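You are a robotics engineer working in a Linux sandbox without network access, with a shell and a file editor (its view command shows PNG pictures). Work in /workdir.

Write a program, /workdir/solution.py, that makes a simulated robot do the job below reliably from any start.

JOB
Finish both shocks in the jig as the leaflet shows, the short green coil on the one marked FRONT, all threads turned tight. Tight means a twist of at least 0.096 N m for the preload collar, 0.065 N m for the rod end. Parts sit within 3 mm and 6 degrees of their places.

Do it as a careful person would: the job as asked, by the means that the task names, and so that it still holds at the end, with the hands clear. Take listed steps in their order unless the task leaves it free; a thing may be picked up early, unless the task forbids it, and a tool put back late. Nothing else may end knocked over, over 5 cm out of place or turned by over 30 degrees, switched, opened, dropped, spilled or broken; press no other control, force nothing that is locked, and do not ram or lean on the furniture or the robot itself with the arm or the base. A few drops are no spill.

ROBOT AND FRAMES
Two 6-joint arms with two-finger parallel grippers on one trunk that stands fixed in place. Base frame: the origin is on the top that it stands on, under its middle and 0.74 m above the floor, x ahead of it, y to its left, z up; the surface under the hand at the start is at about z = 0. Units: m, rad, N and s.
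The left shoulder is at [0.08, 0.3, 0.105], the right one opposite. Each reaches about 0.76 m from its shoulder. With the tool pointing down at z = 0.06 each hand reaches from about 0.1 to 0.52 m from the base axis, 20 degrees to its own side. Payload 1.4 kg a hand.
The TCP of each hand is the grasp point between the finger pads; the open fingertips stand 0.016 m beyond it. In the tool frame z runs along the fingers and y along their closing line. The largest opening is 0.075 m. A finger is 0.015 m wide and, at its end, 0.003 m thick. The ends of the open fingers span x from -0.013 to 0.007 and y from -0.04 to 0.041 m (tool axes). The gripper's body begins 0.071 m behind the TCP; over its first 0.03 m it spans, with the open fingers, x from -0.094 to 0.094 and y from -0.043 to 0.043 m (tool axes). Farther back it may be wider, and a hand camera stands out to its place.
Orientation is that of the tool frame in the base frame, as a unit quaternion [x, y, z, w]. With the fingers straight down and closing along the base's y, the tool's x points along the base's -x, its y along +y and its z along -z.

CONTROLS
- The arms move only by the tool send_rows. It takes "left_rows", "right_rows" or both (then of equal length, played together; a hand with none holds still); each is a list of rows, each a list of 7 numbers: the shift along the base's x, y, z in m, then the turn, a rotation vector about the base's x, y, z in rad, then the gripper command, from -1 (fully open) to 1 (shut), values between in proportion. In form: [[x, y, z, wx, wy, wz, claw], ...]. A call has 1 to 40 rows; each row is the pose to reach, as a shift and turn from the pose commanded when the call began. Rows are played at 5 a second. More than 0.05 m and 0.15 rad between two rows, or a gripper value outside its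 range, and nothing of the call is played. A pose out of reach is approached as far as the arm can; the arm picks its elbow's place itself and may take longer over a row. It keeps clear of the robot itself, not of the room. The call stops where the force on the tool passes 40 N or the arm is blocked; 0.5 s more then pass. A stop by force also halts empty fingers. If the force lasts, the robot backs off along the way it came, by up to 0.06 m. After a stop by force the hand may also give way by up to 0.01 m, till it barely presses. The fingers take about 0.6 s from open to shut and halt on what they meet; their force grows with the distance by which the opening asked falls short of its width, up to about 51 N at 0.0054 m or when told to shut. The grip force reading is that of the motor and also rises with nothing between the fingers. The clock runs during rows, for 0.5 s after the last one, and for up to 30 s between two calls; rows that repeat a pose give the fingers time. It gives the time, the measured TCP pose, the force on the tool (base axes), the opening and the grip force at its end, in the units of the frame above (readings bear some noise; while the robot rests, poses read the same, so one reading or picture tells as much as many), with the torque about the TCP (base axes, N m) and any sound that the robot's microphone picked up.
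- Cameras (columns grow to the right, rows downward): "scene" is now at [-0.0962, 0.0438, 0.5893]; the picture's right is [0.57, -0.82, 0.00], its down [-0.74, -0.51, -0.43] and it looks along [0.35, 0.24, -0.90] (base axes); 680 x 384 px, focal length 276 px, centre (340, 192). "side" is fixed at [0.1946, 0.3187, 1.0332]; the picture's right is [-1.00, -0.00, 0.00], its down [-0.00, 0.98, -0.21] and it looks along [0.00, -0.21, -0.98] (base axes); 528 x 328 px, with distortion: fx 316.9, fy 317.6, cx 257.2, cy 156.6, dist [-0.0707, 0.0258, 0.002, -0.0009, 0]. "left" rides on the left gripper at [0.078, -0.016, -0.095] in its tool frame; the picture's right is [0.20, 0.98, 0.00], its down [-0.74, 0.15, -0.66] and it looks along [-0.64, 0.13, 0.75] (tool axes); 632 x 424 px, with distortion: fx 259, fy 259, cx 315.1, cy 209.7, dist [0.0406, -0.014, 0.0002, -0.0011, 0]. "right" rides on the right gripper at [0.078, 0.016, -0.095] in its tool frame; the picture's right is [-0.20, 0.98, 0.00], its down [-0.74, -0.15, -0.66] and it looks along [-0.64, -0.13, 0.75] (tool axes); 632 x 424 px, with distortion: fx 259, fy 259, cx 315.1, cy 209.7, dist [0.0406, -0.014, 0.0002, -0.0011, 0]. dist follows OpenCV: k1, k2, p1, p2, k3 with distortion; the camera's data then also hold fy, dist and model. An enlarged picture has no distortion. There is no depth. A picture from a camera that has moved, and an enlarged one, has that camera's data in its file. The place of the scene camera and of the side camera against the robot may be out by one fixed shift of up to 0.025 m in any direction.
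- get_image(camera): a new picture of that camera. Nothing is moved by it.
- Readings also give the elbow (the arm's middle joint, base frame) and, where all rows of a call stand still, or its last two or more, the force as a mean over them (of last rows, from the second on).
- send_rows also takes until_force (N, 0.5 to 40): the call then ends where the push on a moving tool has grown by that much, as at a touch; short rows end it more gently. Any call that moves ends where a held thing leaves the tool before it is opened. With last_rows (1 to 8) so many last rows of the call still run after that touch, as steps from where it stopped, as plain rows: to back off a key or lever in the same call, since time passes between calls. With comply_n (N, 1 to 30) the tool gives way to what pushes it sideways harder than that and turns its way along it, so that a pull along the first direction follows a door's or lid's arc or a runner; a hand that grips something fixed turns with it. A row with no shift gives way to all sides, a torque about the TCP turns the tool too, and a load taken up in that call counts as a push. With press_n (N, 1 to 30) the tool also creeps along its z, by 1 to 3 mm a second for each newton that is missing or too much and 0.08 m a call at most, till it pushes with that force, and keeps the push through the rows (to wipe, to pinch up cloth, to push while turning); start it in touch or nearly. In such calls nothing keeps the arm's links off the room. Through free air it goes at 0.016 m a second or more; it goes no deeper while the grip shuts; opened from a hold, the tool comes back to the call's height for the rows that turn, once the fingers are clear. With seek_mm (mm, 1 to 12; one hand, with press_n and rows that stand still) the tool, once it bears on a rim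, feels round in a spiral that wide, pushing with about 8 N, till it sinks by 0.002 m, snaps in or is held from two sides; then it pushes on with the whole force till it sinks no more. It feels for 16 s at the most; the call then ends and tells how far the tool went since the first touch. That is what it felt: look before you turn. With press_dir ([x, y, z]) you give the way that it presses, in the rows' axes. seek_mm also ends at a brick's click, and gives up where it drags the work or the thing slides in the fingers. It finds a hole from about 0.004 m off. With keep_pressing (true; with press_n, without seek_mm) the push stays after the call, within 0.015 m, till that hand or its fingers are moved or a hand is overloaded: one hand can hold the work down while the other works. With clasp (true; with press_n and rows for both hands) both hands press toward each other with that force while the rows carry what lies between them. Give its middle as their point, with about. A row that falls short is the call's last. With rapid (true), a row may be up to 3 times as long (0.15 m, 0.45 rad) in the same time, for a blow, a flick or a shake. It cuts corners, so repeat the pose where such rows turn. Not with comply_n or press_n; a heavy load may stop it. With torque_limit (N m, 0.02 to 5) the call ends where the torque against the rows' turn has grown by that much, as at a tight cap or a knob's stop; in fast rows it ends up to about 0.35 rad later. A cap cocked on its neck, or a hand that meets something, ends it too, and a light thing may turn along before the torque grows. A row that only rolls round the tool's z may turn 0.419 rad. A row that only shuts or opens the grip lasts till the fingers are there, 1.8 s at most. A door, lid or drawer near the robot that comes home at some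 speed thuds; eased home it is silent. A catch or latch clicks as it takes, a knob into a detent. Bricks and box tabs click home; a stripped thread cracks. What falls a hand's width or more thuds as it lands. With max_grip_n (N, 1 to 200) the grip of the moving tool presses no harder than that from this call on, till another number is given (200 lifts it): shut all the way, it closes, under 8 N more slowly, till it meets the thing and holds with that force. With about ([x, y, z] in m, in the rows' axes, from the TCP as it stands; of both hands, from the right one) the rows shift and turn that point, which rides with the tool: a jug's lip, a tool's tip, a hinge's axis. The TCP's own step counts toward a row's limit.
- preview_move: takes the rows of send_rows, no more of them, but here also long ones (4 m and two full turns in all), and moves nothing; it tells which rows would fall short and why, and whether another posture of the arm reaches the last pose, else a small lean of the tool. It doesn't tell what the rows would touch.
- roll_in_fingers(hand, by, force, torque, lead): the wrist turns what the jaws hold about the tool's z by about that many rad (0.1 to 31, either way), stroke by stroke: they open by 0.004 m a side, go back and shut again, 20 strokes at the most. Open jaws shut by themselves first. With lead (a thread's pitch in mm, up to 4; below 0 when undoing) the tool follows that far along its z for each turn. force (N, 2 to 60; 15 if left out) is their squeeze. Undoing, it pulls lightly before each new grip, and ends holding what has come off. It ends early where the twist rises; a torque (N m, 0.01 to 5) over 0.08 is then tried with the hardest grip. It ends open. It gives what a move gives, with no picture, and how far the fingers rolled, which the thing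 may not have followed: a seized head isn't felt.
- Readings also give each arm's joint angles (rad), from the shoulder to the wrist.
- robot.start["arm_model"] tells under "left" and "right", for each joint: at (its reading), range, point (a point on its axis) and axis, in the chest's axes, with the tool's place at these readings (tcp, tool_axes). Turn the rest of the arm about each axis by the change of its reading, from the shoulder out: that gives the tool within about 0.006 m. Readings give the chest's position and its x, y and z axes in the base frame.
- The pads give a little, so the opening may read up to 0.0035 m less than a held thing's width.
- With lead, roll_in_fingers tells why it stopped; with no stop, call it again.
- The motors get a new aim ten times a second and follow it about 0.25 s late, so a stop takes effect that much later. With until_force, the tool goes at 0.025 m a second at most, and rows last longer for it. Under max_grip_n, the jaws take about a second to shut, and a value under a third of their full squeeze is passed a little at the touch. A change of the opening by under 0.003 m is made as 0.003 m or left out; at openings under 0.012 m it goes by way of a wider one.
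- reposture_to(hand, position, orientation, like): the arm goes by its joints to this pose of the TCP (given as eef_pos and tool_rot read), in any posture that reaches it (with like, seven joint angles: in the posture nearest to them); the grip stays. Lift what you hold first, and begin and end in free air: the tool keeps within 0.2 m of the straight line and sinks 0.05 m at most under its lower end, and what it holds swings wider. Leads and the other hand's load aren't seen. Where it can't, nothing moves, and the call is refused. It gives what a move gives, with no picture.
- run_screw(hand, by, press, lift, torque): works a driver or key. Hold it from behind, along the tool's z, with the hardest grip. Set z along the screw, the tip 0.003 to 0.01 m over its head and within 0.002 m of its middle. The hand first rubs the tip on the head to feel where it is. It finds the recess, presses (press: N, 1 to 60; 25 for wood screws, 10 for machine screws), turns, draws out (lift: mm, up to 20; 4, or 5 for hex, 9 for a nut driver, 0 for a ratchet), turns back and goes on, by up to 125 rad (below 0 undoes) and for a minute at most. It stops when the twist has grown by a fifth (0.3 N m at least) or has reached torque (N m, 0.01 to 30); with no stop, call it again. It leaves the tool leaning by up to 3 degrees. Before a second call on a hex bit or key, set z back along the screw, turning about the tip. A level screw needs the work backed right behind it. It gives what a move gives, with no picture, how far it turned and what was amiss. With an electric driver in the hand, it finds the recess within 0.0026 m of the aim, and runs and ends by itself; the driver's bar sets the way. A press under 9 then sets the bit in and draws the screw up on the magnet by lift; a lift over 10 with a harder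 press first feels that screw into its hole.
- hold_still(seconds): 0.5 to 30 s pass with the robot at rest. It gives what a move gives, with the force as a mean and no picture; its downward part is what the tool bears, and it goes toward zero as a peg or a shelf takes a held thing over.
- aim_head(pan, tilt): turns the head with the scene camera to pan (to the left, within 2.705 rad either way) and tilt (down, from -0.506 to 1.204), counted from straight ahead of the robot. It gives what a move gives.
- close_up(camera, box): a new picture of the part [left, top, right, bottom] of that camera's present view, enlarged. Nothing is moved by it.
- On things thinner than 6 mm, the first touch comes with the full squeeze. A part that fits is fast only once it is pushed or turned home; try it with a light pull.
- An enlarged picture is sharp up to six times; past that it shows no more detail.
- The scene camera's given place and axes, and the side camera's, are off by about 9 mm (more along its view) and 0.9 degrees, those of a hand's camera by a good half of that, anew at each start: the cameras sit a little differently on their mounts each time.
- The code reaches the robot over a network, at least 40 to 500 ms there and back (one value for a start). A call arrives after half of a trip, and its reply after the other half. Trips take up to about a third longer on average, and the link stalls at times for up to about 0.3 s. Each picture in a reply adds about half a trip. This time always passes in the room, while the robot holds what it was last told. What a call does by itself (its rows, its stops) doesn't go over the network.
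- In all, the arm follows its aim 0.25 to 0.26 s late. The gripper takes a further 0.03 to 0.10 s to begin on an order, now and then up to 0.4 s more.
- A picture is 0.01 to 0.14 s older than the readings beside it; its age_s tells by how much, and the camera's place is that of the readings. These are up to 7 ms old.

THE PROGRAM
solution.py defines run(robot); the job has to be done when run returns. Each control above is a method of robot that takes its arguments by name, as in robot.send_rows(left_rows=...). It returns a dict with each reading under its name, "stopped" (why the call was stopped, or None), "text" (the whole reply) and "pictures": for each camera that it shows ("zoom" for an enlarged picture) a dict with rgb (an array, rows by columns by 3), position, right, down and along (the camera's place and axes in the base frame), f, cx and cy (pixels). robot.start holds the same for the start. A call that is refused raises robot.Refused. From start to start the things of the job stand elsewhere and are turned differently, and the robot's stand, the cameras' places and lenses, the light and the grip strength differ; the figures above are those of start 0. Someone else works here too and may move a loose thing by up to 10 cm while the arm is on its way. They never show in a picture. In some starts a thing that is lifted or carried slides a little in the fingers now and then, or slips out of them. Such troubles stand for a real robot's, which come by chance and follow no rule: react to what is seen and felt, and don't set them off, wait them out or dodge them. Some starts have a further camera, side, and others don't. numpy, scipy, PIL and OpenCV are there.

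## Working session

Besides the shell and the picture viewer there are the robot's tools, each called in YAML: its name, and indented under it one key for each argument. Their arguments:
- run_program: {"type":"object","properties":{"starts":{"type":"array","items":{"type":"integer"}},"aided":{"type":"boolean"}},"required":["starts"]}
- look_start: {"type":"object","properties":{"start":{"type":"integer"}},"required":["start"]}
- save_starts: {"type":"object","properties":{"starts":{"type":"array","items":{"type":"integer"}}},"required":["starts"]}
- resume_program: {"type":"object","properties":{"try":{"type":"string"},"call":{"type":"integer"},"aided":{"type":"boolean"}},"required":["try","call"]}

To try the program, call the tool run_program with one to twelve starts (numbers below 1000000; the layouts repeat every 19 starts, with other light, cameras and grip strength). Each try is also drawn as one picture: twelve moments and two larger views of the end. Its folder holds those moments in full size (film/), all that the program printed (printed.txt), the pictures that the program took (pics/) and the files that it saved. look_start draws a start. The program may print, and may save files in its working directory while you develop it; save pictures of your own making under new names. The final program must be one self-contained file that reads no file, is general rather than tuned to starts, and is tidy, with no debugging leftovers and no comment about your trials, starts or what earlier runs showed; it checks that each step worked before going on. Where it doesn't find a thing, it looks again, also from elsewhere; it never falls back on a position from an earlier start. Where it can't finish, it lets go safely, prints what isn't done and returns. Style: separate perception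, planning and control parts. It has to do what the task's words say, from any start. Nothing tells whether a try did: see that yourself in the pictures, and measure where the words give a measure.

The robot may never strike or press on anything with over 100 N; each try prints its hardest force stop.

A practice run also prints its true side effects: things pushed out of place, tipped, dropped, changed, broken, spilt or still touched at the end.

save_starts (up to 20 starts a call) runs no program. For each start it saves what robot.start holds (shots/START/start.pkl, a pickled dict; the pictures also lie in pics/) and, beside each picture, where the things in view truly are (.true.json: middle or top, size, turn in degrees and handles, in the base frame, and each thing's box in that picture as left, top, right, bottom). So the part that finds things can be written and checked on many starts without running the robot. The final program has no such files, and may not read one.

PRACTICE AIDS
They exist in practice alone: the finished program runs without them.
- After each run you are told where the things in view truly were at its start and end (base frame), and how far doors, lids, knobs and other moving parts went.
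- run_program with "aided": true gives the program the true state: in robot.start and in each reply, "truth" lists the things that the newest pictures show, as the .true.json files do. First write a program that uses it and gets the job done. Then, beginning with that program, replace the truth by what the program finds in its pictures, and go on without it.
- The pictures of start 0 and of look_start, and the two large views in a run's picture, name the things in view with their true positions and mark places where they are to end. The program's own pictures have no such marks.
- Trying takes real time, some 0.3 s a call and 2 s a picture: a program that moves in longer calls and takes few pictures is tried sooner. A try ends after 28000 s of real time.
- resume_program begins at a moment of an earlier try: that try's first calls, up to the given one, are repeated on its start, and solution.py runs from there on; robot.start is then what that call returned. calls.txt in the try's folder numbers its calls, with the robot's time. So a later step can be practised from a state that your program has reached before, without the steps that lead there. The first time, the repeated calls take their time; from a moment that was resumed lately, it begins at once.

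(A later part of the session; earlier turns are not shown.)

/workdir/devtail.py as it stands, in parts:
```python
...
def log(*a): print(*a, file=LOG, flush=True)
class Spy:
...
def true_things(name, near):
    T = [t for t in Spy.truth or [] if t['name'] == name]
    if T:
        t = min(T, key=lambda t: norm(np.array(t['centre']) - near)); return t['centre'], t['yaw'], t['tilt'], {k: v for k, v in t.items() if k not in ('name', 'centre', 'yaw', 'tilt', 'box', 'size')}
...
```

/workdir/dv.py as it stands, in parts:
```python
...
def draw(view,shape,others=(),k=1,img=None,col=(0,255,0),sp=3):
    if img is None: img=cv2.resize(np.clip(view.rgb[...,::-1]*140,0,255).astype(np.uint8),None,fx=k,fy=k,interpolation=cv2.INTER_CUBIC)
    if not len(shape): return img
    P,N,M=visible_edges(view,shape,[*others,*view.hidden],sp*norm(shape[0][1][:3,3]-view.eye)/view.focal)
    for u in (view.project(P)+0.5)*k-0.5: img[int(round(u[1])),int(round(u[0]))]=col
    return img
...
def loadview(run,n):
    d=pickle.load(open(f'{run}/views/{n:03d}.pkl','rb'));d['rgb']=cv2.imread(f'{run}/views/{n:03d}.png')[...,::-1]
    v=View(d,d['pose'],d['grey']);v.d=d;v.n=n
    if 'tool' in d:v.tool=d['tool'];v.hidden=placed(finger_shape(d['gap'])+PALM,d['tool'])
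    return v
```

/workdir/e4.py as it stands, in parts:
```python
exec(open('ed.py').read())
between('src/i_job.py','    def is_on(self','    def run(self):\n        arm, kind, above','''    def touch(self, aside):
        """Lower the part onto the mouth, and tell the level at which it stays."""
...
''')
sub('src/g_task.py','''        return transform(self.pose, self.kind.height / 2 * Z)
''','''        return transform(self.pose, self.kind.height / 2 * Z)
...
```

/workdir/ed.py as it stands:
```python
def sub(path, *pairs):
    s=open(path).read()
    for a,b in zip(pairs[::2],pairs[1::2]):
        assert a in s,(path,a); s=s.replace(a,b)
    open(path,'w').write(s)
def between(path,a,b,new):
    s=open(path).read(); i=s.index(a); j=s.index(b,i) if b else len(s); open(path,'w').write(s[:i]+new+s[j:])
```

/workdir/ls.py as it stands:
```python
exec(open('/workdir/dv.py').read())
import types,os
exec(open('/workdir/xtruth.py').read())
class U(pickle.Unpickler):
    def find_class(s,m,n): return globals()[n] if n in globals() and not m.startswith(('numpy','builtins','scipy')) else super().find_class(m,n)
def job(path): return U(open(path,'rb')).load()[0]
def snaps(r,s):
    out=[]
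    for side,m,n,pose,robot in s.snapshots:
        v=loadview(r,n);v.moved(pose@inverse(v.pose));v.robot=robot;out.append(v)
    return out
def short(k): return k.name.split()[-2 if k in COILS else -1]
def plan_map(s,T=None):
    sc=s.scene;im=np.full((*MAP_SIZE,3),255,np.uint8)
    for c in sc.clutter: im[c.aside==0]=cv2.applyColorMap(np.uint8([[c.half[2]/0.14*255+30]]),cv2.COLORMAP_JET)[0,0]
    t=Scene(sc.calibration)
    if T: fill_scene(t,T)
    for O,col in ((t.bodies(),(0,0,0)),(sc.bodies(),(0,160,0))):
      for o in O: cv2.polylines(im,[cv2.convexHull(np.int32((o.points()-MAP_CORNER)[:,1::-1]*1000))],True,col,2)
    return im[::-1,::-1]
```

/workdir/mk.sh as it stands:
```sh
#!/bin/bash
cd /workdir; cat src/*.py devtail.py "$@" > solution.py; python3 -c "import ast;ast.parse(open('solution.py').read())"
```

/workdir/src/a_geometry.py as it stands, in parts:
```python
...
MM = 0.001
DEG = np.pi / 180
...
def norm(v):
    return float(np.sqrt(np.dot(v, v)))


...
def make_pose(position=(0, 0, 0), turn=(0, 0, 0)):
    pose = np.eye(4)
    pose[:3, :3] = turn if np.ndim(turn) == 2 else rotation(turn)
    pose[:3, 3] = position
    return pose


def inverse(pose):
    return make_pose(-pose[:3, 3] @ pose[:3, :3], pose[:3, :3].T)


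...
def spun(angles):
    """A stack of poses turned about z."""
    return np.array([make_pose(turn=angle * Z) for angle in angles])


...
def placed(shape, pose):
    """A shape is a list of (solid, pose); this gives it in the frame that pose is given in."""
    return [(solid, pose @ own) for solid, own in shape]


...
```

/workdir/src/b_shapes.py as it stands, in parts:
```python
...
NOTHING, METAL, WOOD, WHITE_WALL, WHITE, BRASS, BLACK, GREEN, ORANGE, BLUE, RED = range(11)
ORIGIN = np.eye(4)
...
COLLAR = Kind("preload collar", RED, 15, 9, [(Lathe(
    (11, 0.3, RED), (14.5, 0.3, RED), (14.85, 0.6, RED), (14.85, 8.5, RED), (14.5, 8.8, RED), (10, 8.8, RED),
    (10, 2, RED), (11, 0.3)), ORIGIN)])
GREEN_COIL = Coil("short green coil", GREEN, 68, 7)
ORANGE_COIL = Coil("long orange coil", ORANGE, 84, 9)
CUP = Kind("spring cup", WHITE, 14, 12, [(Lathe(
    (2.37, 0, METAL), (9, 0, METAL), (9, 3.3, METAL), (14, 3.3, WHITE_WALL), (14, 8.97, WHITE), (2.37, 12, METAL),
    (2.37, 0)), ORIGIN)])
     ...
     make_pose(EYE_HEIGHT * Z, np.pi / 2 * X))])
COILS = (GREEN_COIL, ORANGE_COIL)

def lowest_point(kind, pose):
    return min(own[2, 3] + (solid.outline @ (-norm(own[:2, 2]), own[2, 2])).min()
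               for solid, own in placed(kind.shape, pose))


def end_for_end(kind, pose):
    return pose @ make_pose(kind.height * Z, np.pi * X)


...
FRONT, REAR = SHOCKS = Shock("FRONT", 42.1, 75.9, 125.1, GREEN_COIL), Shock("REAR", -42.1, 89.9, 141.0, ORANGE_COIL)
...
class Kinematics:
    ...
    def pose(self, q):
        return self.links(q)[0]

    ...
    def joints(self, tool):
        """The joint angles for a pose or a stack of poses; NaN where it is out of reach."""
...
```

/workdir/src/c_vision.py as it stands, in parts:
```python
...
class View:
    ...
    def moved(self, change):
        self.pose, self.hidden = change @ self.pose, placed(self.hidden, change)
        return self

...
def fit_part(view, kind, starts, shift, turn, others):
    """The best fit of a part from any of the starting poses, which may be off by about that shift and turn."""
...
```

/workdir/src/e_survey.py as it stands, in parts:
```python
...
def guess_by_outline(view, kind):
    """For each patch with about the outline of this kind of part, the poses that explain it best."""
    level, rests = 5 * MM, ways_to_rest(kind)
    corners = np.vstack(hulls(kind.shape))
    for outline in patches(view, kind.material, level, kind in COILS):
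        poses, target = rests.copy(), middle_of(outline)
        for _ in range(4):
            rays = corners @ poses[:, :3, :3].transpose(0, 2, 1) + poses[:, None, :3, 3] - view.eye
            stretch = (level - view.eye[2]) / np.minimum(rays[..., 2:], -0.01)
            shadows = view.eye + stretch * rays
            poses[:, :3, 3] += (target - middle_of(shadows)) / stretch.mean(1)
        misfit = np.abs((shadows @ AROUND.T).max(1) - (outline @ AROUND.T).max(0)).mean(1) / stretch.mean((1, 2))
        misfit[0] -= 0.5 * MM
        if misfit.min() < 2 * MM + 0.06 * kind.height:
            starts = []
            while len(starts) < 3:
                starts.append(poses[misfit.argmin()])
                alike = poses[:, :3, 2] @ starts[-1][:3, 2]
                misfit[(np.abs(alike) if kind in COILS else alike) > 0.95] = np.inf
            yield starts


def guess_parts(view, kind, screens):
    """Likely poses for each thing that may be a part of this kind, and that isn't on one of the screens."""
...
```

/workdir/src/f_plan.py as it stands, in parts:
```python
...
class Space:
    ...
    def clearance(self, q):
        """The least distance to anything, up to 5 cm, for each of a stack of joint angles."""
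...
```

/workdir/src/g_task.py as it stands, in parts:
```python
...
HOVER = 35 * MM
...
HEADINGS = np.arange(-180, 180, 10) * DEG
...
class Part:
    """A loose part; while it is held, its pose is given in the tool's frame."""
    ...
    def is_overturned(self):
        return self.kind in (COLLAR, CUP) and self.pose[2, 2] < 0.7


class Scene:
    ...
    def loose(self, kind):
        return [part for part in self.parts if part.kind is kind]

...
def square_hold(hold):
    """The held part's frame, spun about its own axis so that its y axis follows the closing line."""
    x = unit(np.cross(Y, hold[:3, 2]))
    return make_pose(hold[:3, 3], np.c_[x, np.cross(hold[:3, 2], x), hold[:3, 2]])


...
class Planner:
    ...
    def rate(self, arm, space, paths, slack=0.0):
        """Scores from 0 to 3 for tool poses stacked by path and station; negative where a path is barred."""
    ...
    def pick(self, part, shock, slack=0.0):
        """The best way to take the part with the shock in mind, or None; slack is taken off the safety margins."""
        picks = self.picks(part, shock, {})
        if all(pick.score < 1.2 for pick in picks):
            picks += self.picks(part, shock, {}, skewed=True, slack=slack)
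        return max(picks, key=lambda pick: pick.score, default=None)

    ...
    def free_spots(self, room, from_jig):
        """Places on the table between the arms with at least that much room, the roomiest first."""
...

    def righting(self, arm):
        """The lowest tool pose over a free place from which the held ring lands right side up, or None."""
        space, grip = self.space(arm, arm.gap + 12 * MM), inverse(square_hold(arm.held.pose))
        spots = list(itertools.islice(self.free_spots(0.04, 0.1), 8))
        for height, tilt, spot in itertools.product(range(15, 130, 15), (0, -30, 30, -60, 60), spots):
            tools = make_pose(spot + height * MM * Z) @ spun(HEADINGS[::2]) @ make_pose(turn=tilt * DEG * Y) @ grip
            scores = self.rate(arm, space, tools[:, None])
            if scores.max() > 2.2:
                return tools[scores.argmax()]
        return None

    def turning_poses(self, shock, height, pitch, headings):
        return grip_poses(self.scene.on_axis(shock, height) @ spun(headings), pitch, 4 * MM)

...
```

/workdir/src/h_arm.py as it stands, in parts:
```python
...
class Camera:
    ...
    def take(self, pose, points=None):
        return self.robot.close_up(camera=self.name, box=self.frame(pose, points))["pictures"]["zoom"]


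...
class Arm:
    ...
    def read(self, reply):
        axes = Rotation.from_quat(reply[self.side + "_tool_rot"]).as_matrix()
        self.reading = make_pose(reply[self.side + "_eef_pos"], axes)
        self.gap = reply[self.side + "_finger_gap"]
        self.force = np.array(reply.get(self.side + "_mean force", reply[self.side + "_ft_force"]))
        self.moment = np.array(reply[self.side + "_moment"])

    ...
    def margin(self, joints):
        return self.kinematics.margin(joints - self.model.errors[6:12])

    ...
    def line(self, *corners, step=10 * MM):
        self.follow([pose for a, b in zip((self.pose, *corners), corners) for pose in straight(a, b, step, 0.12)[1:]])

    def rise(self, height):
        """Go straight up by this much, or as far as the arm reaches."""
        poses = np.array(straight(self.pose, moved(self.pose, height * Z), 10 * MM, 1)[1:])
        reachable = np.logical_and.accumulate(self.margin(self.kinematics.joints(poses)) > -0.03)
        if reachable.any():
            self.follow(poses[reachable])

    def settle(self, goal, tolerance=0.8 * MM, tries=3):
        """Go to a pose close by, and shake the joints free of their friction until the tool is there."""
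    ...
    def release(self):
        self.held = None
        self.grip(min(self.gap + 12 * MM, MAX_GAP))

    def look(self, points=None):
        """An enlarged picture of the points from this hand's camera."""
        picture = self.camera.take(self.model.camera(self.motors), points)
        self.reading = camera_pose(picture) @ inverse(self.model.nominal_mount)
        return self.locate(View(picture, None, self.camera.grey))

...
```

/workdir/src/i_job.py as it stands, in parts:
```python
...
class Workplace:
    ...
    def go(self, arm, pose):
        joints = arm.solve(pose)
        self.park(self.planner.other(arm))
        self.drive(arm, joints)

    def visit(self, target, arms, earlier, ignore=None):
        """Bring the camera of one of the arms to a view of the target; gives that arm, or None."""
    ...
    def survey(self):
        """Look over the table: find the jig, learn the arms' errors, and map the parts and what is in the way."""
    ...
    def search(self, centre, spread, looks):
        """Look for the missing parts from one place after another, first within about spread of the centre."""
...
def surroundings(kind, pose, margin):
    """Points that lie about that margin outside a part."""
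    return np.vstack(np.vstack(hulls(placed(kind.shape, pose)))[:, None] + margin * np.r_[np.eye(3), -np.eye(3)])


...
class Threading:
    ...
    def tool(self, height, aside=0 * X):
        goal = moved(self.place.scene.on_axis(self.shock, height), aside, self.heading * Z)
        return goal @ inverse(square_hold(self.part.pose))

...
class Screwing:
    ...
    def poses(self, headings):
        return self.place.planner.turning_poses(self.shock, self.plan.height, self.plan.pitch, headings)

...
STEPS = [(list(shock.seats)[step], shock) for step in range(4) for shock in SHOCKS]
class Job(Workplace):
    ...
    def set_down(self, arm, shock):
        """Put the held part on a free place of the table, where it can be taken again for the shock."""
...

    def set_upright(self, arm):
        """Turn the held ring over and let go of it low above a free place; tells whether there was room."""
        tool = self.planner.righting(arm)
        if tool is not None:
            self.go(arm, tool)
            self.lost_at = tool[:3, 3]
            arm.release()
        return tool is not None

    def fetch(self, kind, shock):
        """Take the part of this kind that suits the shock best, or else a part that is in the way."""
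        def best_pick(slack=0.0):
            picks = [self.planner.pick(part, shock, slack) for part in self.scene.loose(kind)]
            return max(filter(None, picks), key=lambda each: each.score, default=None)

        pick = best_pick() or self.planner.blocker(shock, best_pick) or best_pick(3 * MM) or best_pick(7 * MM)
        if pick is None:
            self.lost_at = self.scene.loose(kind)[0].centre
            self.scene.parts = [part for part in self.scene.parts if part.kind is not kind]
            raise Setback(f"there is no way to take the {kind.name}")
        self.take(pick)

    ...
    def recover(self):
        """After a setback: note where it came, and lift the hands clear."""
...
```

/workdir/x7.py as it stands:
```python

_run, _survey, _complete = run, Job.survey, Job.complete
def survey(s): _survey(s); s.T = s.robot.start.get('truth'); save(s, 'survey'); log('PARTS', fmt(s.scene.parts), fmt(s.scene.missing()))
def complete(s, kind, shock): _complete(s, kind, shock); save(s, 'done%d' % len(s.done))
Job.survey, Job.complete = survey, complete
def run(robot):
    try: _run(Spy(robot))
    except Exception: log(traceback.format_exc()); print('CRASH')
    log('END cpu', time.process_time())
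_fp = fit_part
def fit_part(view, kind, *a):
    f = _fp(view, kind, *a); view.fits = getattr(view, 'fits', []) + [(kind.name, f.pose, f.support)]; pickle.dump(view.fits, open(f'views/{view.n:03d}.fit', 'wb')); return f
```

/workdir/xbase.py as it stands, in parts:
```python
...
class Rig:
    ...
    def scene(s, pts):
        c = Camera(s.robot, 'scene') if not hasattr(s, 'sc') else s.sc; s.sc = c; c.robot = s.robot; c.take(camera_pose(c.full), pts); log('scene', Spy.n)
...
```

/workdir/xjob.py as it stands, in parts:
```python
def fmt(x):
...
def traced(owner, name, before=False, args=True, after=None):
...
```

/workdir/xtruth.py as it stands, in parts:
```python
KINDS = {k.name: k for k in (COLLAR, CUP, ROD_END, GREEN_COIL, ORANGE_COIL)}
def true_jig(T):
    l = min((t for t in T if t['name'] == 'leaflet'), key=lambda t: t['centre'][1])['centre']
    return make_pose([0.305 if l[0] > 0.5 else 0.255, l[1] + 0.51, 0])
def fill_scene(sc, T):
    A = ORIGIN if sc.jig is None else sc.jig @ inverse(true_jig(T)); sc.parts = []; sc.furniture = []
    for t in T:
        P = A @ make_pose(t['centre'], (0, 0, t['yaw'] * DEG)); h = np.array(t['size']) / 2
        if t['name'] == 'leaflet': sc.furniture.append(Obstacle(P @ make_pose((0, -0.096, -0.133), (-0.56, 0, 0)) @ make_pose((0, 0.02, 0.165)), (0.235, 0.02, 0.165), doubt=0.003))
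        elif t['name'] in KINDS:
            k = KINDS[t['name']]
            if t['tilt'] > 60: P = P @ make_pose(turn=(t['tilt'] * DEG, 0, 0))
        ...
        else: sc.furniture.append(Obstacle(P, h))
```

```bash
cd /workdir && python3 - <<'E'
exec(open('ed.py').read())
between('src/g_task.py','    def righting(self, arm):','    def turning_poses','''    def righting(self, arm):
        """The tool pose that sets the held ring down right side up, or else on its edge; None if there is none."""
        space, grip = self.space(arm, arm.gap + 12 * MM), inverse(square_hold(arm.held.pose))
        spots = list(itertools.islice(self.free_spots(0.035, 0.1), 20))
        for tilt, side, spot in itertools.product((0, 25, 44, 85, 90, 95), (-1, 1), spots):
            resting = make_pose(turn=side * tilt * DEG * Y)
            tools = make_pose(spot - lowest_point(arm.held.kind, resting) * Z) @ spun(HEADINGS) @ resting @ grip
            scores = self.rate(arm, space, np.stack([tools, make_pose(HOVER * Z) @ tools], axis=1))
            if scores.max() > 1.5:
                return tools[scores.argmax()]
        return None

''')
sub('src/b_shapes.py','(2.37, 0, METAL), (9, 0, METAL)','(2.37, 0, WHITE), (9, 0, METAL)')
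sub('src/e_survey.py','''            starts = []
            while len(starts) < 3:''','''            starts = []
            while len(starts) < 3:''')
E
cat dv.py | cut -c1-200
cat > t23.py <<'E'
exec(open('ls.py').read())
import time
for r in ('031_start44','031_start45','031_start51','031_start53'):
    s=job(f'runs/{r}/survey.pkl'); print(s.arms[0].kinematics.lower,s.arms[0].kinematics.upper)
    for p in s.scene.loose(CUP):
        p.pose=end_for_end(CUP,p.pose); t=time.time(); pk=s.planner.pick(p,FRONT)
        if pk is None: print('no pick'); continue
        a=pk.arm; a.held=Part(CUP,inverse(pk.tool)@pk.pose); s.scene.parts.remove(p)
        T=s.planner.righting(a); print(r,a.side,pk.tool[:3,2].round(2),None if T is None else ((T@a.held.pose)[:3,2:].T.round(3).tolist(),a.kinematics.joints(T).round(2)),round(time.time()-t,1)); s.scene.parts.append(p); a.held=None
v=loadview('runs/031_start51',149)
for st in guess_parts(v,CUP,[]):
    for x in st+[end_for_end(CUP,st[0])]:
        f=fit_part(v,CUP,[x],np.array([8,8,5])*MM,.25,[]);print(x[:3,2].round(2),f.support,f.count,f.pose[:3,2:].T.round(3).tolist())
E
python3 t23.py
```

```text
import pickle,glob,sys,time
for f in sorted(glob.glob('/workdir/src/*.py')): exec(compile(open(f).read(),f,'exec'))
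from mont import mont
np.set_printoptions(precision=2,suppress=True,linewidth=170)
SC=np.array([1000]*3+[180/np.pi]*3)
def campose(p): return make_pose(p['position'],Rotation.from_matrix(np.c_[p['right'],p['down'],p['along']]).as_matrix())
def draw(view,shape,others=(),k=1,img=None,col=(0,255,0),sp=3):
    if img is None: img=cv2.resize(np.clip(view.rgb[...,::-1]*140,0,255).astype(np.uint8),None,fx=k,fy=k,interpolation=cv2.INTER_CUBIC)
    if not len(shape): return img
    P,N,M=visible_edges(view,shape,[*others,*view.hidden],sp*norm(shape[0][1][:3,3]-view.eye)/view.focal)
    for u in (view.project(P)+0.5)*k-0.5: img[int(round(u[1])),int(round(u[0]))]=col
    return img
from scipy.spatial import cKDTree
def refine_geo(fn,G,free,groups,poses,spread,reach=3,expected=None,others=lambda k:(),damp=1.0):
    "groups: list of lists of views sharing one pose. fn(G,view)->shape"
    n=len(free);H=np.eye(n)*damp;b=np.zeros(n);res=[];back=[]
    for k,(vs,P) in enumerate(zip(groups,poses)):
        A=np.zeros((6+n,6+n));r=np.zeros(6+n)
        for v in vs:
            sp=4*norm(P[:3,3]-v.eye)/v.focal
            pts,nr,mat=visible_edges(v,placed(fn(G,v),P),[*others(k),*v.hidden],sp)
            if len(pts)<5:continue
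            u=v.project(pts);off,ql=find_edges(v,u,nr,mat,reach)
            Jg=np.zeros((len(u),n))
            for i,name in enumerate(free):
                G2=dict(G);G2[name]+=0.03;PP=[];TT=[]
                for so,po in placed(fn(G2,v),P):
                    a,t=so.contours((v.eye-po[:3,3])@po[:3,:3],sp);PP.append(transform(po,a));TT.append(t@po[:3,:3].T)
                PP=np.vstack(PP);d,j=cKDTree(PP).query(pts)
                Jg[:,i]=((v.project(PP[j])-u)*nr).sum(1)/0.03*(d<0.1*MM)
            Jf=np.c_[edge_jacobian(v,pts,nr,P[:3,3]),Jg];w=ql/(1+(off/max(0.8,reach/3))**2)**2
            A+=Jf.T*w@Jf;r+=Jf.T@(w*off);res.append(np.c_[off,ql,mat])
        pr=np.diag(1/np.square(spread));A[:6,:6]+=pr
        if expected is not None:r[:6]+=pr@difference(expected[k],P)
        S=np.linalg.solve(A[:6,:6],np.c_[A[:6,6:],r[:6]]);back.append(S)
        H+=A[6:,6:]-A[6:,:6]@S[:,:-1];b+=r[6:]-A[6:,:6]@S[:,-1]
    d=np.linalg.solve(H,b);G=dict(G)
    for i,name in enumerate(free):G[name]=round(float(G[name]+d[i]),3)
    poses=[moved(P,*(S[:,-1]-S[:,:-1]@d).reshape(2,3)) for P,S in zip(poses,back)]
    res=np.vstack(res)
    print({int(m):(len(x),round(float(np.mean(x[:,1]>0.25)),2),round(float(np.median(x[x[:,1]>0.25,0])),2),round(float(np.median(abs(x[x[:,1]>0.25,0]))),2)) for m in np.unique(res[:,2]) for x in [res[
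    return G,poses
def loadview(run,n):
    d=pickle.load(open(f'{run}/views/{n:03d}.pkl','rb'));d['rgb']=cv2.imread(f'{run}/views/{n:03d}.png')[...,::-1]
    v=View(d,d['pose'],d['grey']);v.d=d;v.n=n
    if 'tool' in d:v.tool=d['tool'];v.hidden=placed(finger_shape(d['gap'])+PALM,d['tool'])
    return v
[-3.02 -1.54 -0.21 -1.3  -1.54 -2.06] [2.58 2.06 2.81 1.78 1.54 2.06]
031_start44 left [ 0.22 -0.6  -0.77] None 0.7
031_start44 left [ 0.61 -0.22 -0.76] None 0.8
[-3.02 -1.54 -0.21 -1.3  -1.54 -2.06] [2.58 2.06 2.81 1.78 1.54 2.06]
031_start45 left [-0.33 -0.56 -0.76] None 0.8
031_start45 left [-0.03 -0.37 -0.93] None 0.7
[-3.02 -1.54 -0.2  -1.3  -1.54 -2.06] [2.58 2.06 2.81 1.78 1.54 2.06]
031_start51 left [-0.11 -0.63 -0.77] None 0.9
031_start51 left [-0.33 -0.57 -0.76] None 0.9
[-3.02 -1.54 -0.21 -1.3  -1.54 -2.06] [2.58 2.06 2.81 1.78 1.54 2.06]
031_start53 left [-0.41 -0.49 -0.77] None 0.8
031_start53 right [ 0.07 -0.57 -0.82] None 1.3
[0. 0. 1.] 0.7235294117647059 123 [[-0.005, -0.003, 1.0], [0.27, 0.268, -0.001]]
[-0.13  0.35  0.93] 0.7202380952380952 121 [[-0.009, -0.002, 1.0], [0.27, 0.268, -0.001]]
[ 0.24 -0.29  0.93] 0.7176470588235294 122 [[-0.004, -0.003, 1.0], [0.27, 0.267, -0.001]]
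[ 0. -0. -1.] 0.6989247311827957 130 [[-0.011, -0.001, -1.0], [0.269, 0.267, 0.012]]
```

```bash
cd /workdir && cat > t24.py <<'E'
exec(open('ls.py').read())
v=loadview('runs/031_start51',149);ims=[]
for st in guess_parts(v,CUP,[]):
    for x in [st[0],end_for_end(CUP,st[0])]:
        f=fit_part(v,CUP,[x],np.array([8,8,5])*MM,.25,[]);print(x[:3,2].round(2),f.support,f.count,f.pose[:3,2:].T.round(4).tolist())
        im=draw(v,placed(CUP.shape,f.pose),k=2,sp=1,col=(0,0,255));ims.append(im[200:680,400:880])
cv2.imwrite('v/a.png',np.hstack(ims))
E
python3 t24.py
```

```text
[0. 0. 1.] 0.7235294117647059 123 [[-0.0054, -0.0028, 1.0], [0.2696, 0.2675, -0.0014]]
[ 0. -0. -1.] 0.6989247311827957 130 [[-0.0109, -0.0009, -0.9999], [0.2692, 0.2671, 0.012]]
```

View /workdir/v/a.png

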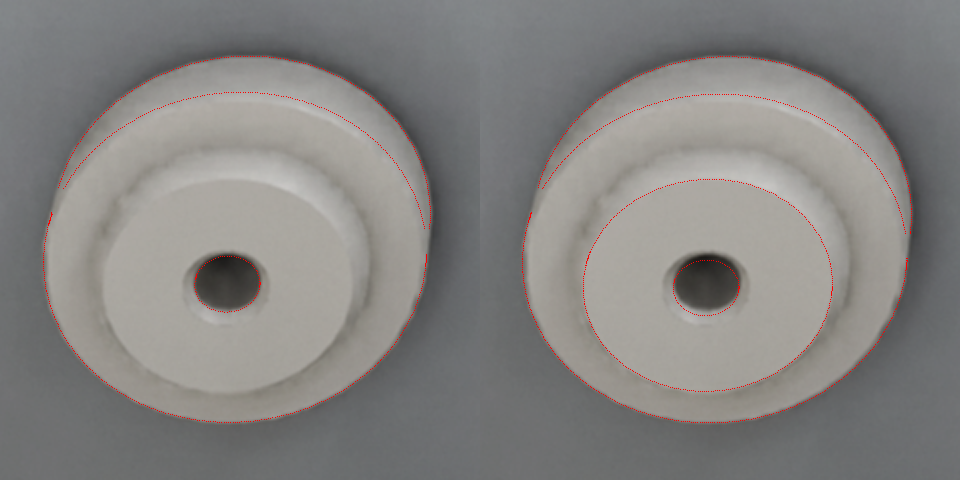

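```bash
cd /workdir && ls -d runs/02[4-9]_* runs/030_* | wc -l; grep -c "left the tool\|fingers are empty" runs/02[4-9]_*/log.txt runs/030_*/log.txt | grep -v ":0"; for f in runs/02[4-9]_*/printed.txt runs/030_*/printed.txt; do grep -H "trying" $f | cut -c6-130; done | head -60
```

```text
27
runs/025_start5/log.txt:3
runs/029_start39/log.txt:2
runs/029_start43/log.txt:2
runs/029_start48/log.txt:2
runs/030_start40/log.txt:6
runs/030_start56/log.txt:8
029_start39/printed.txt:FRONT preload collar: the preload collar is not where it was; trying again
029_start39/printed.txt:REAR long orange coil: the long orange coil is not where it was; trying again
029_start42/printed.txt:FRONT preload collar: the preload collar is not where it was; trying again
029_start43/printed.txt:FRONT preload collar: stopped in row 4 (left hand): the held thing left the tool; the commanded pose 
029_start43/printed.txt:FRONT short green coil: the short green coil is not where it was; trying again
029_start43/printed.txt:FRONT short green coil: the short green coil can't be made out in the fingers; trying again
029_start43/printed.txt:FRONT rod end: the rod end is not on its thread; trying again
029_start48/printed.txt:FRONT preload collar: the preload collar is not where it was; trying again
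029_start48/printed.txt:FRONT short green coil: the short green coil is not where it was; trying again
029_start48/printed.txt:REAR rod end: the rod end can't be made out in the fingers; trying again
029_start48/printed.txt:REAR rod end: the rod end is not where it was; trying again
030_start38/printed.txt:FRONT preload collar: the preload collar is not where it was; trying again
030_start38/printed.txt:REAR rod end: the rod end does not go on; trying again
030_start40/printed.txt:REAR rod end: stopped in row 1 (left hand): the held thing left the tool; the commanded pose is now t
030_start41/printed.txt:REAR preload collar: there is no way to take the preload collar; trying again
030_start41/printed.txt:REAR spring cup: the spring cup is not where it was; trying again
030_start44/printed.txt:REAR long orange coil: the long orange coil is not where it was; trying again
030_start46/printed.txt:FRONT spring cup: the spring cup is not where it was; trying again
030_start53/printed.txt:REAR spring cup: out of reach; trying again
030_start56/printed.txt:FRONT preload collar: the preload collar is not where it was; trying again
030_start56/printed.txt:REAR rod end: stopped in row 2 (right hand): the held thing left the tool; the commanded pose is now 
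030_start56/printed.txt:REAR rod end: stopped in row 1 (right hand): the held thing left the tool; the commanded pose is now 
```

```bash
cd /workdir && cat > t23.py <<'E'
exec(open('ls.py').read())
s=job('runs/031_start44/survey.pkl');P=s.planner
p=s.scene.loose(CUP)[0];p.pose=end_for_end(CUP,p.pose);pk=P.pick(p,FRONT);arm=pk.arm;arm.held=Part(CUP,inverse(pk.tool)@pk.pose);s.scene.parts.remove(p)
print(arm.held.pose, pk.tool)
space, grip = P.space(arm, 0.04), inverse(square_hold(arm.held.pose))
spots=list(itertools.islice(P.free_spots(0.035,0.1),20));print(np.array(spots)[:,:2].T)
for tilt in (-130,-120,-110,-100,-95,-90,90,95,100,110,120,130):
    out=[]
    for spot in spots:
        resting=make_pose(turn=tilt*DEG*Y);tools=make_pose(spot-lowest_point(CUP,resting)*Z)@spun(HEADINGS)@resting@grip
        q=arm.kinematics.joints(tools);m=arm.margin(q);ok=m>0.04
        out.append((round(m.max(),2),round(space.clearance(q[ok]).max()*1000) if ok.any() else None))
    print(tilt,tools[0][2,:3].round(2),[(float(a),b) for a,b in out[:8]])
E
python3 t23.py
```

```text
[[-0.26 -0.72  0.64  0.  ]
 [ 0.94 -0.34  0.   -0.  ]
 [ 0.22  0.6   0.77  0.01]
 [ 0.    0.    0.    1.  ]] [[-0.26  0.94  0.22  0.33]
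 [ 0.73  0.34 -0.6   0.3 ]
 [-0.64  0.01 -0.77  0.02]
 [ 0.    0.    0.    1.  ]]
[[ 0.16  0.18  0.14  0.12  0.15  0.09  0.2   0.09  0.36  0.26  0.31  0.29  0.36  0.23  0.33  0.24  0.15  0.2   0.24  0.09]
 [ 0.    0.06 -0.04  0.05  0.11  0.11 -0.04 -0.09 -0.22  0.32  0.32  0.36  0.35  0.39  0.39  0.08  0.17  0.14 -0.07 -0.01]]
-130 [ 0.17 -0.   -0.98] [(0.57, 22), (0.57, 22), (0.53, 22), (0.56, 22), (0.51, 22), (0.49, 22), (0.52, 20), (0.47, 22)]
-120 [ 0.34 -0.   -0.94] [(0.58, 18), (0.57, 18), (0.57, 18), (0.56, 18), (0.47, 18), (0.45, 18), (0.54, 6), (0.54, 18)]
-110 [ 0.5  -0.   -0.87] [(0.61, 14), (0.56, 14), (0.58, 14), (0.56, 14), (0.46, 14), (0.44, 14), (0.55, 3), (0.56, 14)]
-100 [ 0.64 -0.   -0.77] [(0.62, -4), (0.53, -11), (0.59, -4), (0.51, -4), (0.46, -4), (0.45, -4), (0.58, -12), (0.58, -4)]
-95 [ 0.71 -0.   -0.71] [(0.61, -14), (0.54, -14), (0.61, -14), (0.53, -14), (0.46, -14), (0.41, -14), (0.6, -16), (0.59, -14)]
-90 [ 0.77  0.   -0.64] [(0.53, -24), (0.56, -24), (0.53, -24), (0.55, -24), (0.42, -24), (0.41, -24), (0.53, -24), (0.53, -24)]
90 [-0.77  0.    0.64] [(-1.0, None), (-1.11, None), (-1.0, None), (-1.08, None), (-0.82, None), (-0.7, None), (-1.0, None), (-1.0, None)]
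95 [-0.82 -0.    0.57] [(-1.0, None), (-1.06, None), (-1.0, None), (-1.03, None), (-0.77, None), (-0.64, None), (-1.0, None), (-1.0, None)]
100 [-0.87 -0.    0.5 ] [(-1.0, None), (-1.0, None), (-1.0, None), (-0.98, None), (-0.71, None), (-0.57, None), (-1.0, None), (-1.0, None)]
110 [-0.94 -0.    0.34] [(-1.0, None), (-0.87, None), (-1.0, None), (-0.83, None), (-0.57, None), (-0.43, None), (-1.0, None), (-1.0, None)]
120 [-0.98 -0.    0.17] [(-0.88, None), (-0.67, None), (-0.92, None), (-0.65, None), (-0.43, None), (-0.33, None), (-0.82, None), (-0.71, None)]
130 [-1. -0.  0.] [(-0.26, None), (-0.52, None), (-0.12, None), (-0.55, None), (-1.04, None), (-1.04, None), (-0.08, None), (-0.02, None)]
```

```bash
cd /workdir && python3 - <<'E'
exec(open('ed.py').read())
sub('src/g_task.py','(0, 25, 44, 85, 90, 95), (-1, 1), spots','(0, 25, 50, 90, 100, 107, 114, 122), (-1, 1), spots',
 '"""The tool pose that sets the held ring down right side up, or else on its edge; None if there is none."""','"""The tool pose that sets the held ring down as nearly right side up as can be, or None."""')
sub('src/b_shapes.py','''    (2.37, 0, WHITE), (9, 0, METAL), (9, 3.3, METAL), (14, 3.3, WHITE_WALL), (14, 8.97, WHITE), (2.37, 12, METAL),
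    (2.37, 0)), ORIGIN)])''','''    (3.2, 0, WHITE), (9, 0, METAL), (9, 3.3, METAL), (14, 3.3, WHITE_WALL), (14, 8.97, WHITE), (2.37, 12, METAL),
    (2.37, 0.8, WHITE), (3.2, 0)), ORIGIN)])''')
between('src/i_job.py','    def set_upright(self, arm):','    def fetch','''    def set_upright(self, arm):
        """Stand the held ring on its rim and tip it over between lightly shut fingers; tells whether there was room."""
        tool = self.planner.righting(arm)
        if tool is None:
            return False
        self.go(arm, moved(tool, HOVER * Z))
        arm.settle(moved(tool, 6 * MM * Z), 2 * MM, 2)
        arm.line(moved(tool, -3 * MM * Z), step=3 * MM)
        arm.grip(0, 3)
        with contextlib.suppress(Setback):
            arm.line(moved(tool, MM * np.r_[-18 * (tool @ arm.held.pose)[:2, 2], -6]), step=2 * MM)
        self.lost_at = tool[:3, 3]
        arm.release()
        arm.rise(HOVER)
        return True

''')
sub('src/e_survey.py','''            yield starts


def guess_parts''','''            yield starts + [poses[0], poses[-1]] * (kind in RINGS)


def guess_parts''')
sub('src/b_shapes.py','COILS = (GREEN_COIL, ORANGE_COIL)','COILS, RINGS = (GREEN_COIL, ORANGE_COIL), (COLLAR, CUP)')
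sub('src/g_task.py','self.kind in (COLLAR, CUP) and','self.kind in RINGS and')
E
python3 t24.py; cat t21.py two.sh | cut -c1-250
```

```text
[0. 0. 1.] 0.7455621301775148 126 [[-0.0056, -0.002, 1.0], [0.2696, 0.2675, -0.0014]]
[ 0. -0. -1.] 0.7580645161290323 141 [[-0.0107, -0.0008, -0.9999], [0.2692, 0.2671, 0.0121]]
exec(open('bench.py').read())
for i,(r,s,t,V) in enumerate(runs()):
    if i%2!=int(sys.argv[1]): continue
    o=[];seen=set();taken=set()
    for l in open(r+'/log.txt'):
        m=re.search(r'> take Pick\(\w+ (.*coil)',l)
        if m: taken.add(m[1])
        m=re.search(r'(\d+) fit_part (.*coil)',l)
        if m and m[2] not in taken and m.groups() not in seen:
            seen.add(m.groups());k=KINDS[m[2]];v=loadview(r,int(m[1]));p=t.loose(k)[0]
            for st in guess_parts(v,k,s.scene.screens()):
                f=fit_part(v,k,st,np.array([8,8,5])*MM,.25,placed(JIG,s.scene.jig));e=norm(Part(k,f.pose).centre-p.centre);a=np.arccos(min(1,abs(f.pose[:3,2]@p.pose[:3,2])))/DEG
                o.append('%s%s %.2f/%d'%(short(k)[0],m[1],f.support,f.count)+(' BAD(%d,%d)'%(e*1000,a) if e>.015 or a>10 else ''))
    print(r[5:],', '.join(o))
#!/bin/bash
s=$1; shift; (OMP_NUM_THREADS=1 python3 $s 0 "$@" > /tmp/a1 2>&1 & OMP_NUM_THREADS=1 python3 $s 1 "$@" > /tmp/a2 2>&1; wait); cat /tmp/a1 /tmp/a2
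```

```bash
cd /workdir && cat > x11.py <<'E'
def flip(s, kind, flipped):
    global grip_places
    old = grip_places; grip_places = lambda part: [(*g[:3], (40,), *g[4:]) for g in old(part)]
    picks = list(filter(None, [s.planner.pick(p, FRONT) for p in s.scene.loose(kind) if not p.is_overturned and all(norm(p.centre - c) > .04 for c in flipped)])); grip_places = old
    if not picks: return
    pick = max(picks, key=lambda p: p.score)
    s.take(pick); a = pick.arm
    if not a.held: return
    a.held.pose = end_for_end(kind, a.held.pose); ok = s.set_upright(a); log('FLIP', ok, fmt(a.pose))
    if not ok: a.held.pose = end_for_end(kind, a.held.pose); s.set_down(a, FRONT); return
    c = s.lost_at; flipped.append(c); s.search(c, .12, 8); s.lost_at = None
    log('FLIPPED', fmt(s.scene.loose(kind)), [(t['centre'], t['tilt']) for t in Spy.truth if t['name'] == kind.name])
    p = min(s.scene.loose(kind), key=lambda p: norm(p.centre - c)); earlier = []
    for _ in range(3):
        a = s.visit(p.centre, s.arms, earlier)
        if a: earlier.append(a.joints); a.look(surroundings(kind, p.pose, 18 * MM)); log('EXTRA', Spy.n, kind.name, true_things(kind.name, p.centre))
def survey2(s):
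    survey(s); flipped = []
    for kind in (CUP, COLLAR, COLLAR):
        for _ in range(2):
            try: flip(s, kind, flipped); break
            except Setback:
                s.recover()
                if s.lost_at is not None: s.search(s.lost_at, .12, 8); s.lost_at = None
                for a in s.arms:
                    if a.held: s.set_down(a, FRONT)
    g = globals(); w = g['ways_to_rest']; g['ways_to_rest'] = lambda k: w(k)[:-1] if k is COLLAR else w(k)
    for p in s.scene.loose(COLLAR):
        if p.pose[2, 2] < -.7: p.pose = end_for_end(COLLAR, p.pose)
    del STEPS[2:]
Job.survey = survey2
traced(Job, 'set_upright', after=lambda s, a: fmt(a.pose))
E
./mk.sh xtruth.py xjob.py x7.py x11.py
```

```text
(no output)
```

run_program:
  starts: [44,45,53]
  aided: true

```text
start 44: the program ran to its end; ended at 909 s after 514 calls; force stops 0; side effects: none; picture: runs/032_start44/film.png
truly, at the start (base frame, m): short green coil middle [0.23, -0.138, 0.042], turned -79.0 degrees; spring cup middle [0.349, -0.126, 0.006], turned 154.0 degrees; long orange coil middle [0.307, 0.175, 0.05], turned -117.0 degrees; spring cup middle [0.313, 0.301, 0.006], turned -99.0 degrees; preload collar middle [0.252, 0.009, 0.005], turned 72.0 degrees; rod end middle [0.344, -0.01, 0.006], turned 35.0 degrees; preload collar middle [0.177, 0.214, 0.005], turned -10.0 degrees; rod end middle [0.366, 0.235, 0.006], turned 89.0 degrees; stripped gear middle [0.309, -0.335, 0.02], turned -90.0 degrees; gear board middle [0.265, -0.335, 0.011], turned -90.0 degrees; peg board middle [0.285, 0.188, 0.01], turned -90.0 degrees; new gear middle [0.221, -0.335, 0.02], turned -90.0 degrees; mug middle [0.57, 0.4, 0.048], turned 130.0 degrees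; leaflet middle [0.529, -0.5, 0.133], turned -90.0 degrees; peg board middle [0.198, -0.172, 0.01], turned -79.0 degrees; leaflet middle [0.534, -0.008, 0.133], turned -87.0 degrees
truly, at the end (base frame, m): short green coil middle [0.23, -0.138, 0.042], turned -79.0 degrees; spring cup middle [0.149, -0.002, 0.006], turned -135.0 degrees; long orange coil middle [0.307, 0.175, 0.05], turned -117.0 degrees; spring cup middle [0.313, 0.301, 0.006], turned -99.0 degrees; preload collar middle [0.305, 0.052, 0.037], turned -27.0 degrees; rod end middle [0.344, -0.01, 0.006], turned 35.0 degrees; preload collar middle [0.305, -0.032, 0.037], turned 71.0 degrees; rod end middle [0.366, 0.235, 0.006], turned 89.0 degrees; stripped gear middle [0.309, -0.335, 0.02], turned -90.0 degrees; new gear middle [0.221, -0.335, 0.02], turned -90.0 degrees; gear board middle [0.265, -0.335, 0.011], turned -90.0 degrees; peg board middle [0.285, 0.188, 0.01], turned -90.0 degrees; peg board middle [0.198, -0.172, 0.01], turned -79.0 degrees; leaflet middle [0.529, -0.5, 0.133], turned -90.0 degrees; mug middle [0.57, 0.4, 0.048], turned 130.0 degrees; scrap tray middle [0.332, -0.67, 0.012], turned -90.0 degrees
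Both shocks are finished.

start 45: the program ran to its end; ended at 822 s after 456 calls; force stops 0; side effects: none; picture: runs/032_start45/film.png
truly, at the start (base frame, m): short green coil middle [0.316, -0.135, 0.042], turned -99.0 degrees; spring cup middle [0.237, -0.136, 0.017], turned 179.0 degrees; long orange coil middle [0.223, 0.166, 0.05], turned -119.0 degrees; spring cup middle [0.153, -0.056, 0.006], turned 157.0 degrees; preload collar middle [0.143, -0.143, 0.005], turned 51.0 degrees; rod end middle [0.216, -0.27, 0.006], turned 16.0 degrees; preload collar middle [0.355, 0.149, 0.005], turned -34.0 degrees; rod end middle [0.281, 0.277, 0.006], turned 0.0 degrees; stripped gear middle [0.309, -0.335, 0.02], turned -90.0 degrees; gear board middle [0.265, -0.335, 0.011], turned -90.0 degrees; new gear middle [0.221, -0.335, 0.02], turned -90.0 degrees; mug middle [0.57, 0.4, 0.048], turned 130.0 degrees; peg board middle [0.274, -0.155, 0.01], turned -99.0 degrees; leaflet middle [0.529, -0.5, 0.133], turned -90.0 degrees; peg board middle [0.177, 0.161, 0.01], turned -119.0 degrees; leaflet middle [0.535, 0.02, 0.133], turned -100.0 degrees
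truly, at the end (base frame, m): short green coil middle [0.316, -0.135, 0.042], turned -99.0 degrees; spring cup middle [0.237, -0.136, 0.017], turned 179.0 degrees; long orange coil middle [0.223, 0.166, 0.05], turned -119.0 degrees; spring cup middle [0.147, -0.037, 0.006], turned -29.0 degrees; preload collar middle [0.305, -0.032, 0.037], turned -1.0 degrees; rod end middle [0.216, -0.27, 0.006], turned 16.0 degrees; preload collar middle [0.305, 0.052, 0.037], turned -134.0 degrees; rod end middle [0.281, 0.277, 0.006], turned 0.0 degrees; stripped gear middle [0.309, -0.335, 0.02], turned -90.0 degrees; new gear middle [0.221, -0.335, 0.02], turned -90.0 degrees; gear board middle [0.265, -0.335, 0.011], turned -90.0 degrees; peg board middle [0.274, -0.155, 0.01], turned -99.0 degrees; peg board middle [0.177, 0.161, 0.01], turned -119.0 degrees; leaflet middle [0.529, -0.5, 0.133], turned -90.0 degrees; mug middle [0.57, 0.4, 0.048], turned 130.0 degrees; scrap tray middle [0.332, -0.67, 0.012], turned -90.0 degrees
Both shocks are finished.

start 53: the program ran to its end; ended at 919 s after 485 calls; force stops 0; side effects: none; picture: runs/032_start53/film.png
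truly, at the start (base frame, m): short green coil middle [0.343, -0.208, 0.013], turned -116.0 degrees; spring cup middle [0.153, -0.253, 0.006], turned -130.0 degrees; long orange coil middle [0.351, 0.2, 0.042], turned 129.0 degrees; spring cup middle [0.215, -0.102, 0.006], turned -132.0 degrees; preload collar middle [0.225, -0.224, 0.009], turned -49.0 degrees; rod end middle [0.396, -0.359, 0.006], turned -57.0 degrees; preload collar middle [0.186, 0.236, 0.005], turned -81.0 degrees; rod end middle [0.224, 0.109, 0.014], turned -170.0 degrees; peg board middle [0.286, -0.281, 0.01], turned -87.0 degrees; stripped gear middle [0.309, -0.435, 0.02], turned -90.0 degrees; gear board middle [0.265, -0.435, 0.011], turned -90.0 degrees; new gear middle [0.221, -0.435, 0.02], turned -90.0 degrees; mug middle [0.57, 0.3, 0.048], turned 130.0 degrees; leaflet middle [0.472, -0.102, 0.133], turned -88.0 degrees; peg board middle [0.27, 0.102, 0.01], turned -96.0 degrees; leaflet middle [0.529, -0.6, 0.133], turned -90.0 degrees
truly, at the end (base frame, m): short green coil middle [0.343, -0.208, 0.013], turned -116.0 degrees; spring cup middle [0.153, -0.253, 0.006], turned -130.0 degrees; long orange coil middle [0.351, 0.2, 0.042], turned 129.0 degrees; spring cup middle [0.123, 0.067, 0.006], turned -85.0 degrees; preload collar middle [0.305, -0.048, 0.037], turned -24.0 degrees; rod end middle [0.396, -0.359, 0.006], turned -57.0 degrees; preload collar middle [0.305, -0.132, 0.037], turned 6.0 degrees; rod end middle [0.224, 0.109, 0.014], turned -170.0 degrees; peg board middle [0.286, -0.281, 0.01], turned -87.0 degrees; stripped gear middle [0.309, -0.435, 0.02], turned -90.0 degrees; gear board middle [0.265, -0.435, 0.011], turned -90.0 degrees; peg board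 middle [0.27, 0.102, 0.01], turned -96.0 degrees; leaflet middle [0.472, -0.102, 0.133], turned -88.0 degrees; mug middle [0.57, 0.3, 0.048], turned 130.0 degrees; leaflet middle [0.529, -0.6, 0.133], turned -90.0 degrees
Both shocks are finished.
```

```bash
cd /workdir && for s in 44 45 53; do echo == $s; grep "FLIP\|EXTRA\|SETBACK\|left the tool" runs/032_start$s/log.txt | grep -v "torque grew" | sed 's/preload //g; s/spring //g; s/  */ /g' | cut -c1-200; done
```

```text
== 44
FLIP True <[173.8 16.8 55.1] z[-0.29 -0.47 -0.83]>
FLIPPED [cup<[334.5 299.2 2.1] z[-0. -0.01 1. ]>, cup<[160.7 -6.1 0.7] z[0. 0.01 1. ]>] [([0.149, -0.002, 0.006], 0), ([0.313, 0.301, 0.006], 0)]
EXTRA 121 cup ([0.149, -0.002, 0.006], -135.0, 0, {'foot_top_z': [0.0, 0.012]})
EXTRA 124 cup ([0.149, -0.002, 0.006], -135.0, 0, {'foot_top_z': [0.0, 0.012]})
EXTRA 126 cup ([0.149, -0.002, 0.006], -135.0, 0, {'foot_top_z': [0.0, 0.012]})
FLIP True <[141.1 64.6 51.7] z[-0.55 0.16 -0.82]>
FLIPPED [collar<[261.9 5.6 0.5] z[-0.01 -0.01 1. ]>, collar<[132. 53.9 14.8] z[-0.91 0.41 0.01]>] [([0.252, 0.009, 0.005], 0), ([0.118, 0.06, 0.015], 90)]
EXTRA 154 collar ([0.118, 0.06, 0.015], -113.0, 90, {'foot_top_z': [-0.003, 0.033]})
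EXTRA 157 collar ([0.118, 0.06, 0.015], -113.0, 90, {'foot_top_z': [-0.003, 0.033]})
EXTRA 159 collar ([0.118, 0.06, 0.015], -113.0, 90, {'foot_top_z': [-0.003, 0.033]})
FLIP True <[206.6 46.9 55.4] z[ 0.4 0.36 -0.84]>
FLIPPED [collar<[132. 53.9 14.8] z[-0.91 0.41 0.01]>, collar<[219.8 59.3 14.8] z[-0.76 -0.65 0.02]>] [([0.204, 0.061, 0.015], 90), ([0.118, 0.06, 0.015], 90)]
EXTRA 184 collar ([0.204, 0.061, 0.015], -48.0, 90, {'foot_top_z': [-0.005, 0.035]})
EXTRA 186 collar ([0.204, 0.061, 0.015], -48.0, 90, {'foot_top_z': [-0.005, 0.035]})
EXTRA 189 collar ([0.204, 0.061, 0.015], -48.0, 90, {'foot_top_z': [-0.005, 0.035]})
== 45
FLIP True <[162.3 -16.9 54.4] z[-0.35 -0.43 -0.83]>
FLIPPED [cup<[ 236.7 -130.6 9.7] z[-0.11 -0.3 0.95]>, cup<[145.7 -33.7 0. ] z[ 0. -0. 1.]>] [([0.237, -0.136, 0.017], 19), ([0.147, -0.037, 0.006], 0)]
EXTRA 120 cup ([0.147, -0.037, 0.006], -29.0, 0, {'foot_top_z': [0.0, 0.012]})
EXTRA 122 cup ([0.147, -0.037, 0.006], -29.0, 0, {'foot_top_z': [0.0, 0.012]})
EXTRA 125 cup ([0.147, -0.037, 0.006], -29.0, 0, {'foot_top_z': [0.0, 0.012]})
FLIP True <[ 134.2 -104.6 51. ] z[-0.43 -0.35 -0.83]>
FLIPPED [collar<[349.4 154.2 0.8] z[0.03 0.02 1. ]>, collar<[ 126.4 -100.3 14.9] z[-0.77 -0.64 -0.01]>] [([0.123, -0.107, 0.014], 90), ([0.355, 0.149, 0.005], 0)]
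EXTRA 150 collar ([0.123, -0.107, 0.014], 128.0, 90, {'foot_top_z': [-0.007, 0.035]})
EXTRA 153 collar ([0.123, -0.107, 0.014], 128.0, 90, {'foot_top_z': [-0.007, 0.035]})
EXTRA 155 collar ([0.123, -0.107, 0.014], 128.0, 90, {'foot_top_z': [-0.007, 0.035]})
FLIP True <[330.9 202.9 54.3] z[-0.11 -0.56 -0.82]>
FLIPPED [collar<[ 126.4 -100.3 14.9] z[-0.77 -0.64 -0.01]>, collar<[331.1 193.9 14.8] z[0.16 0.99 0.02]>] [([0.123, -0.107, 0.014], 90), ([0.341, 0.194, 0.015], 90)]
EXTRA 183 collar ([0.341, 0.194, 0.015], -10.0, 90, {'foot_top_z': [-0.002, 0.032]})
EXTRA 185 collar ([0.341, 0.194, 0.015], -10.0, 90, {'foot_top_z': [-0.002, 0.032]})
EXTRA 187 collar ([0.341, 0.194, 0.015], -10.0, 90, {'foot_top_z': [-0.002, 0.032]})
== 53
FLIP True <[134.4 49.3 50.9] z[-0.43 0.37 -0.82]>
FLIPPED [cup<[ 142.6 -254.7 0.5] z[-0. 0.01 1. ]>, cup<[115.3 69.4 0.1] z[-0.01 -0. 1. ]>] [([0.153, -0.253, 0.006], 0), ([0.123, 0.067, 0.006], 0)]
EXTRA 149 cup ([0.123, 0.067, 0.006], -85.0, 0, {'foot_top_z': [0.0, 0.012]})
EXTRA 152 cup ([0.123, 0.067, 0.006], -85.0, 0, {'foot_top_z': [0.0, 0.012]})
EXTRA 155 cup ([0.123, 0.067, 0.006], -85.0, 0, {'foot_top_z': [0.0, 0.012]})
 165 SETBACK in take: the collar is not where it was
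FLIP True <[184.1 -58.7 55. ] z[ 0.28 -0.5 -0.82]>
FLIPPED [collar<[174.9 242.9 0.3] z[ 0.04 -0.01 1. ]>, collar<[185.1 -71.7 14.8] z[-0.49 0.87 0.01]>] [([0.191, -0.072, 0.015], 90), ([0.186, 0.236, 0.005], 0)]
EXTRA 195 collar ([0.191, -0.072, 0.015], -151.0, 90, {'foot_top_z': [-0.003, 0.033]})
EXTRA 198 collar ([0.191, -0.072, 0.015], -151.0, 90, {'foot_top_z': [-0.003, 0.033]})
EXTRA 201 collar ([0.191, -0.072, 0.015], -151.0, 90, {'foot_top_z': [-0.003, 0.033]})
 203 SETBACK in take: out of reach
FLIP True <[102.7 -80. 45. ] z[-0.56 -0.32 -0.77]>
FLIPPED [collar<[185.1 -71.7 14.8] z[-0.49 0.87 0.01]>, collar<[ 92. -93. 14.9] z[ 0.85 0.52 -0. ]>] [([0.178, -0.055, 0.005], 0), ([0.109, -0.092, 0.015], 90)]
EXTRA 232 collar ([0.109, -0.092, 0.015], -59.0, 90, {'foot_top_z': [-0.002, 0.031]})
EXTRA 235 collar ([0.109, -0.092, 0.015], -59.0, 90, {'foot_top_z': [-0.002, 0.031]})
EXTRA 238 collar ([0.109, -0.092, 0.015], -59.0, 90, {'foot_top_z': [-0.002, 0.031]})
```

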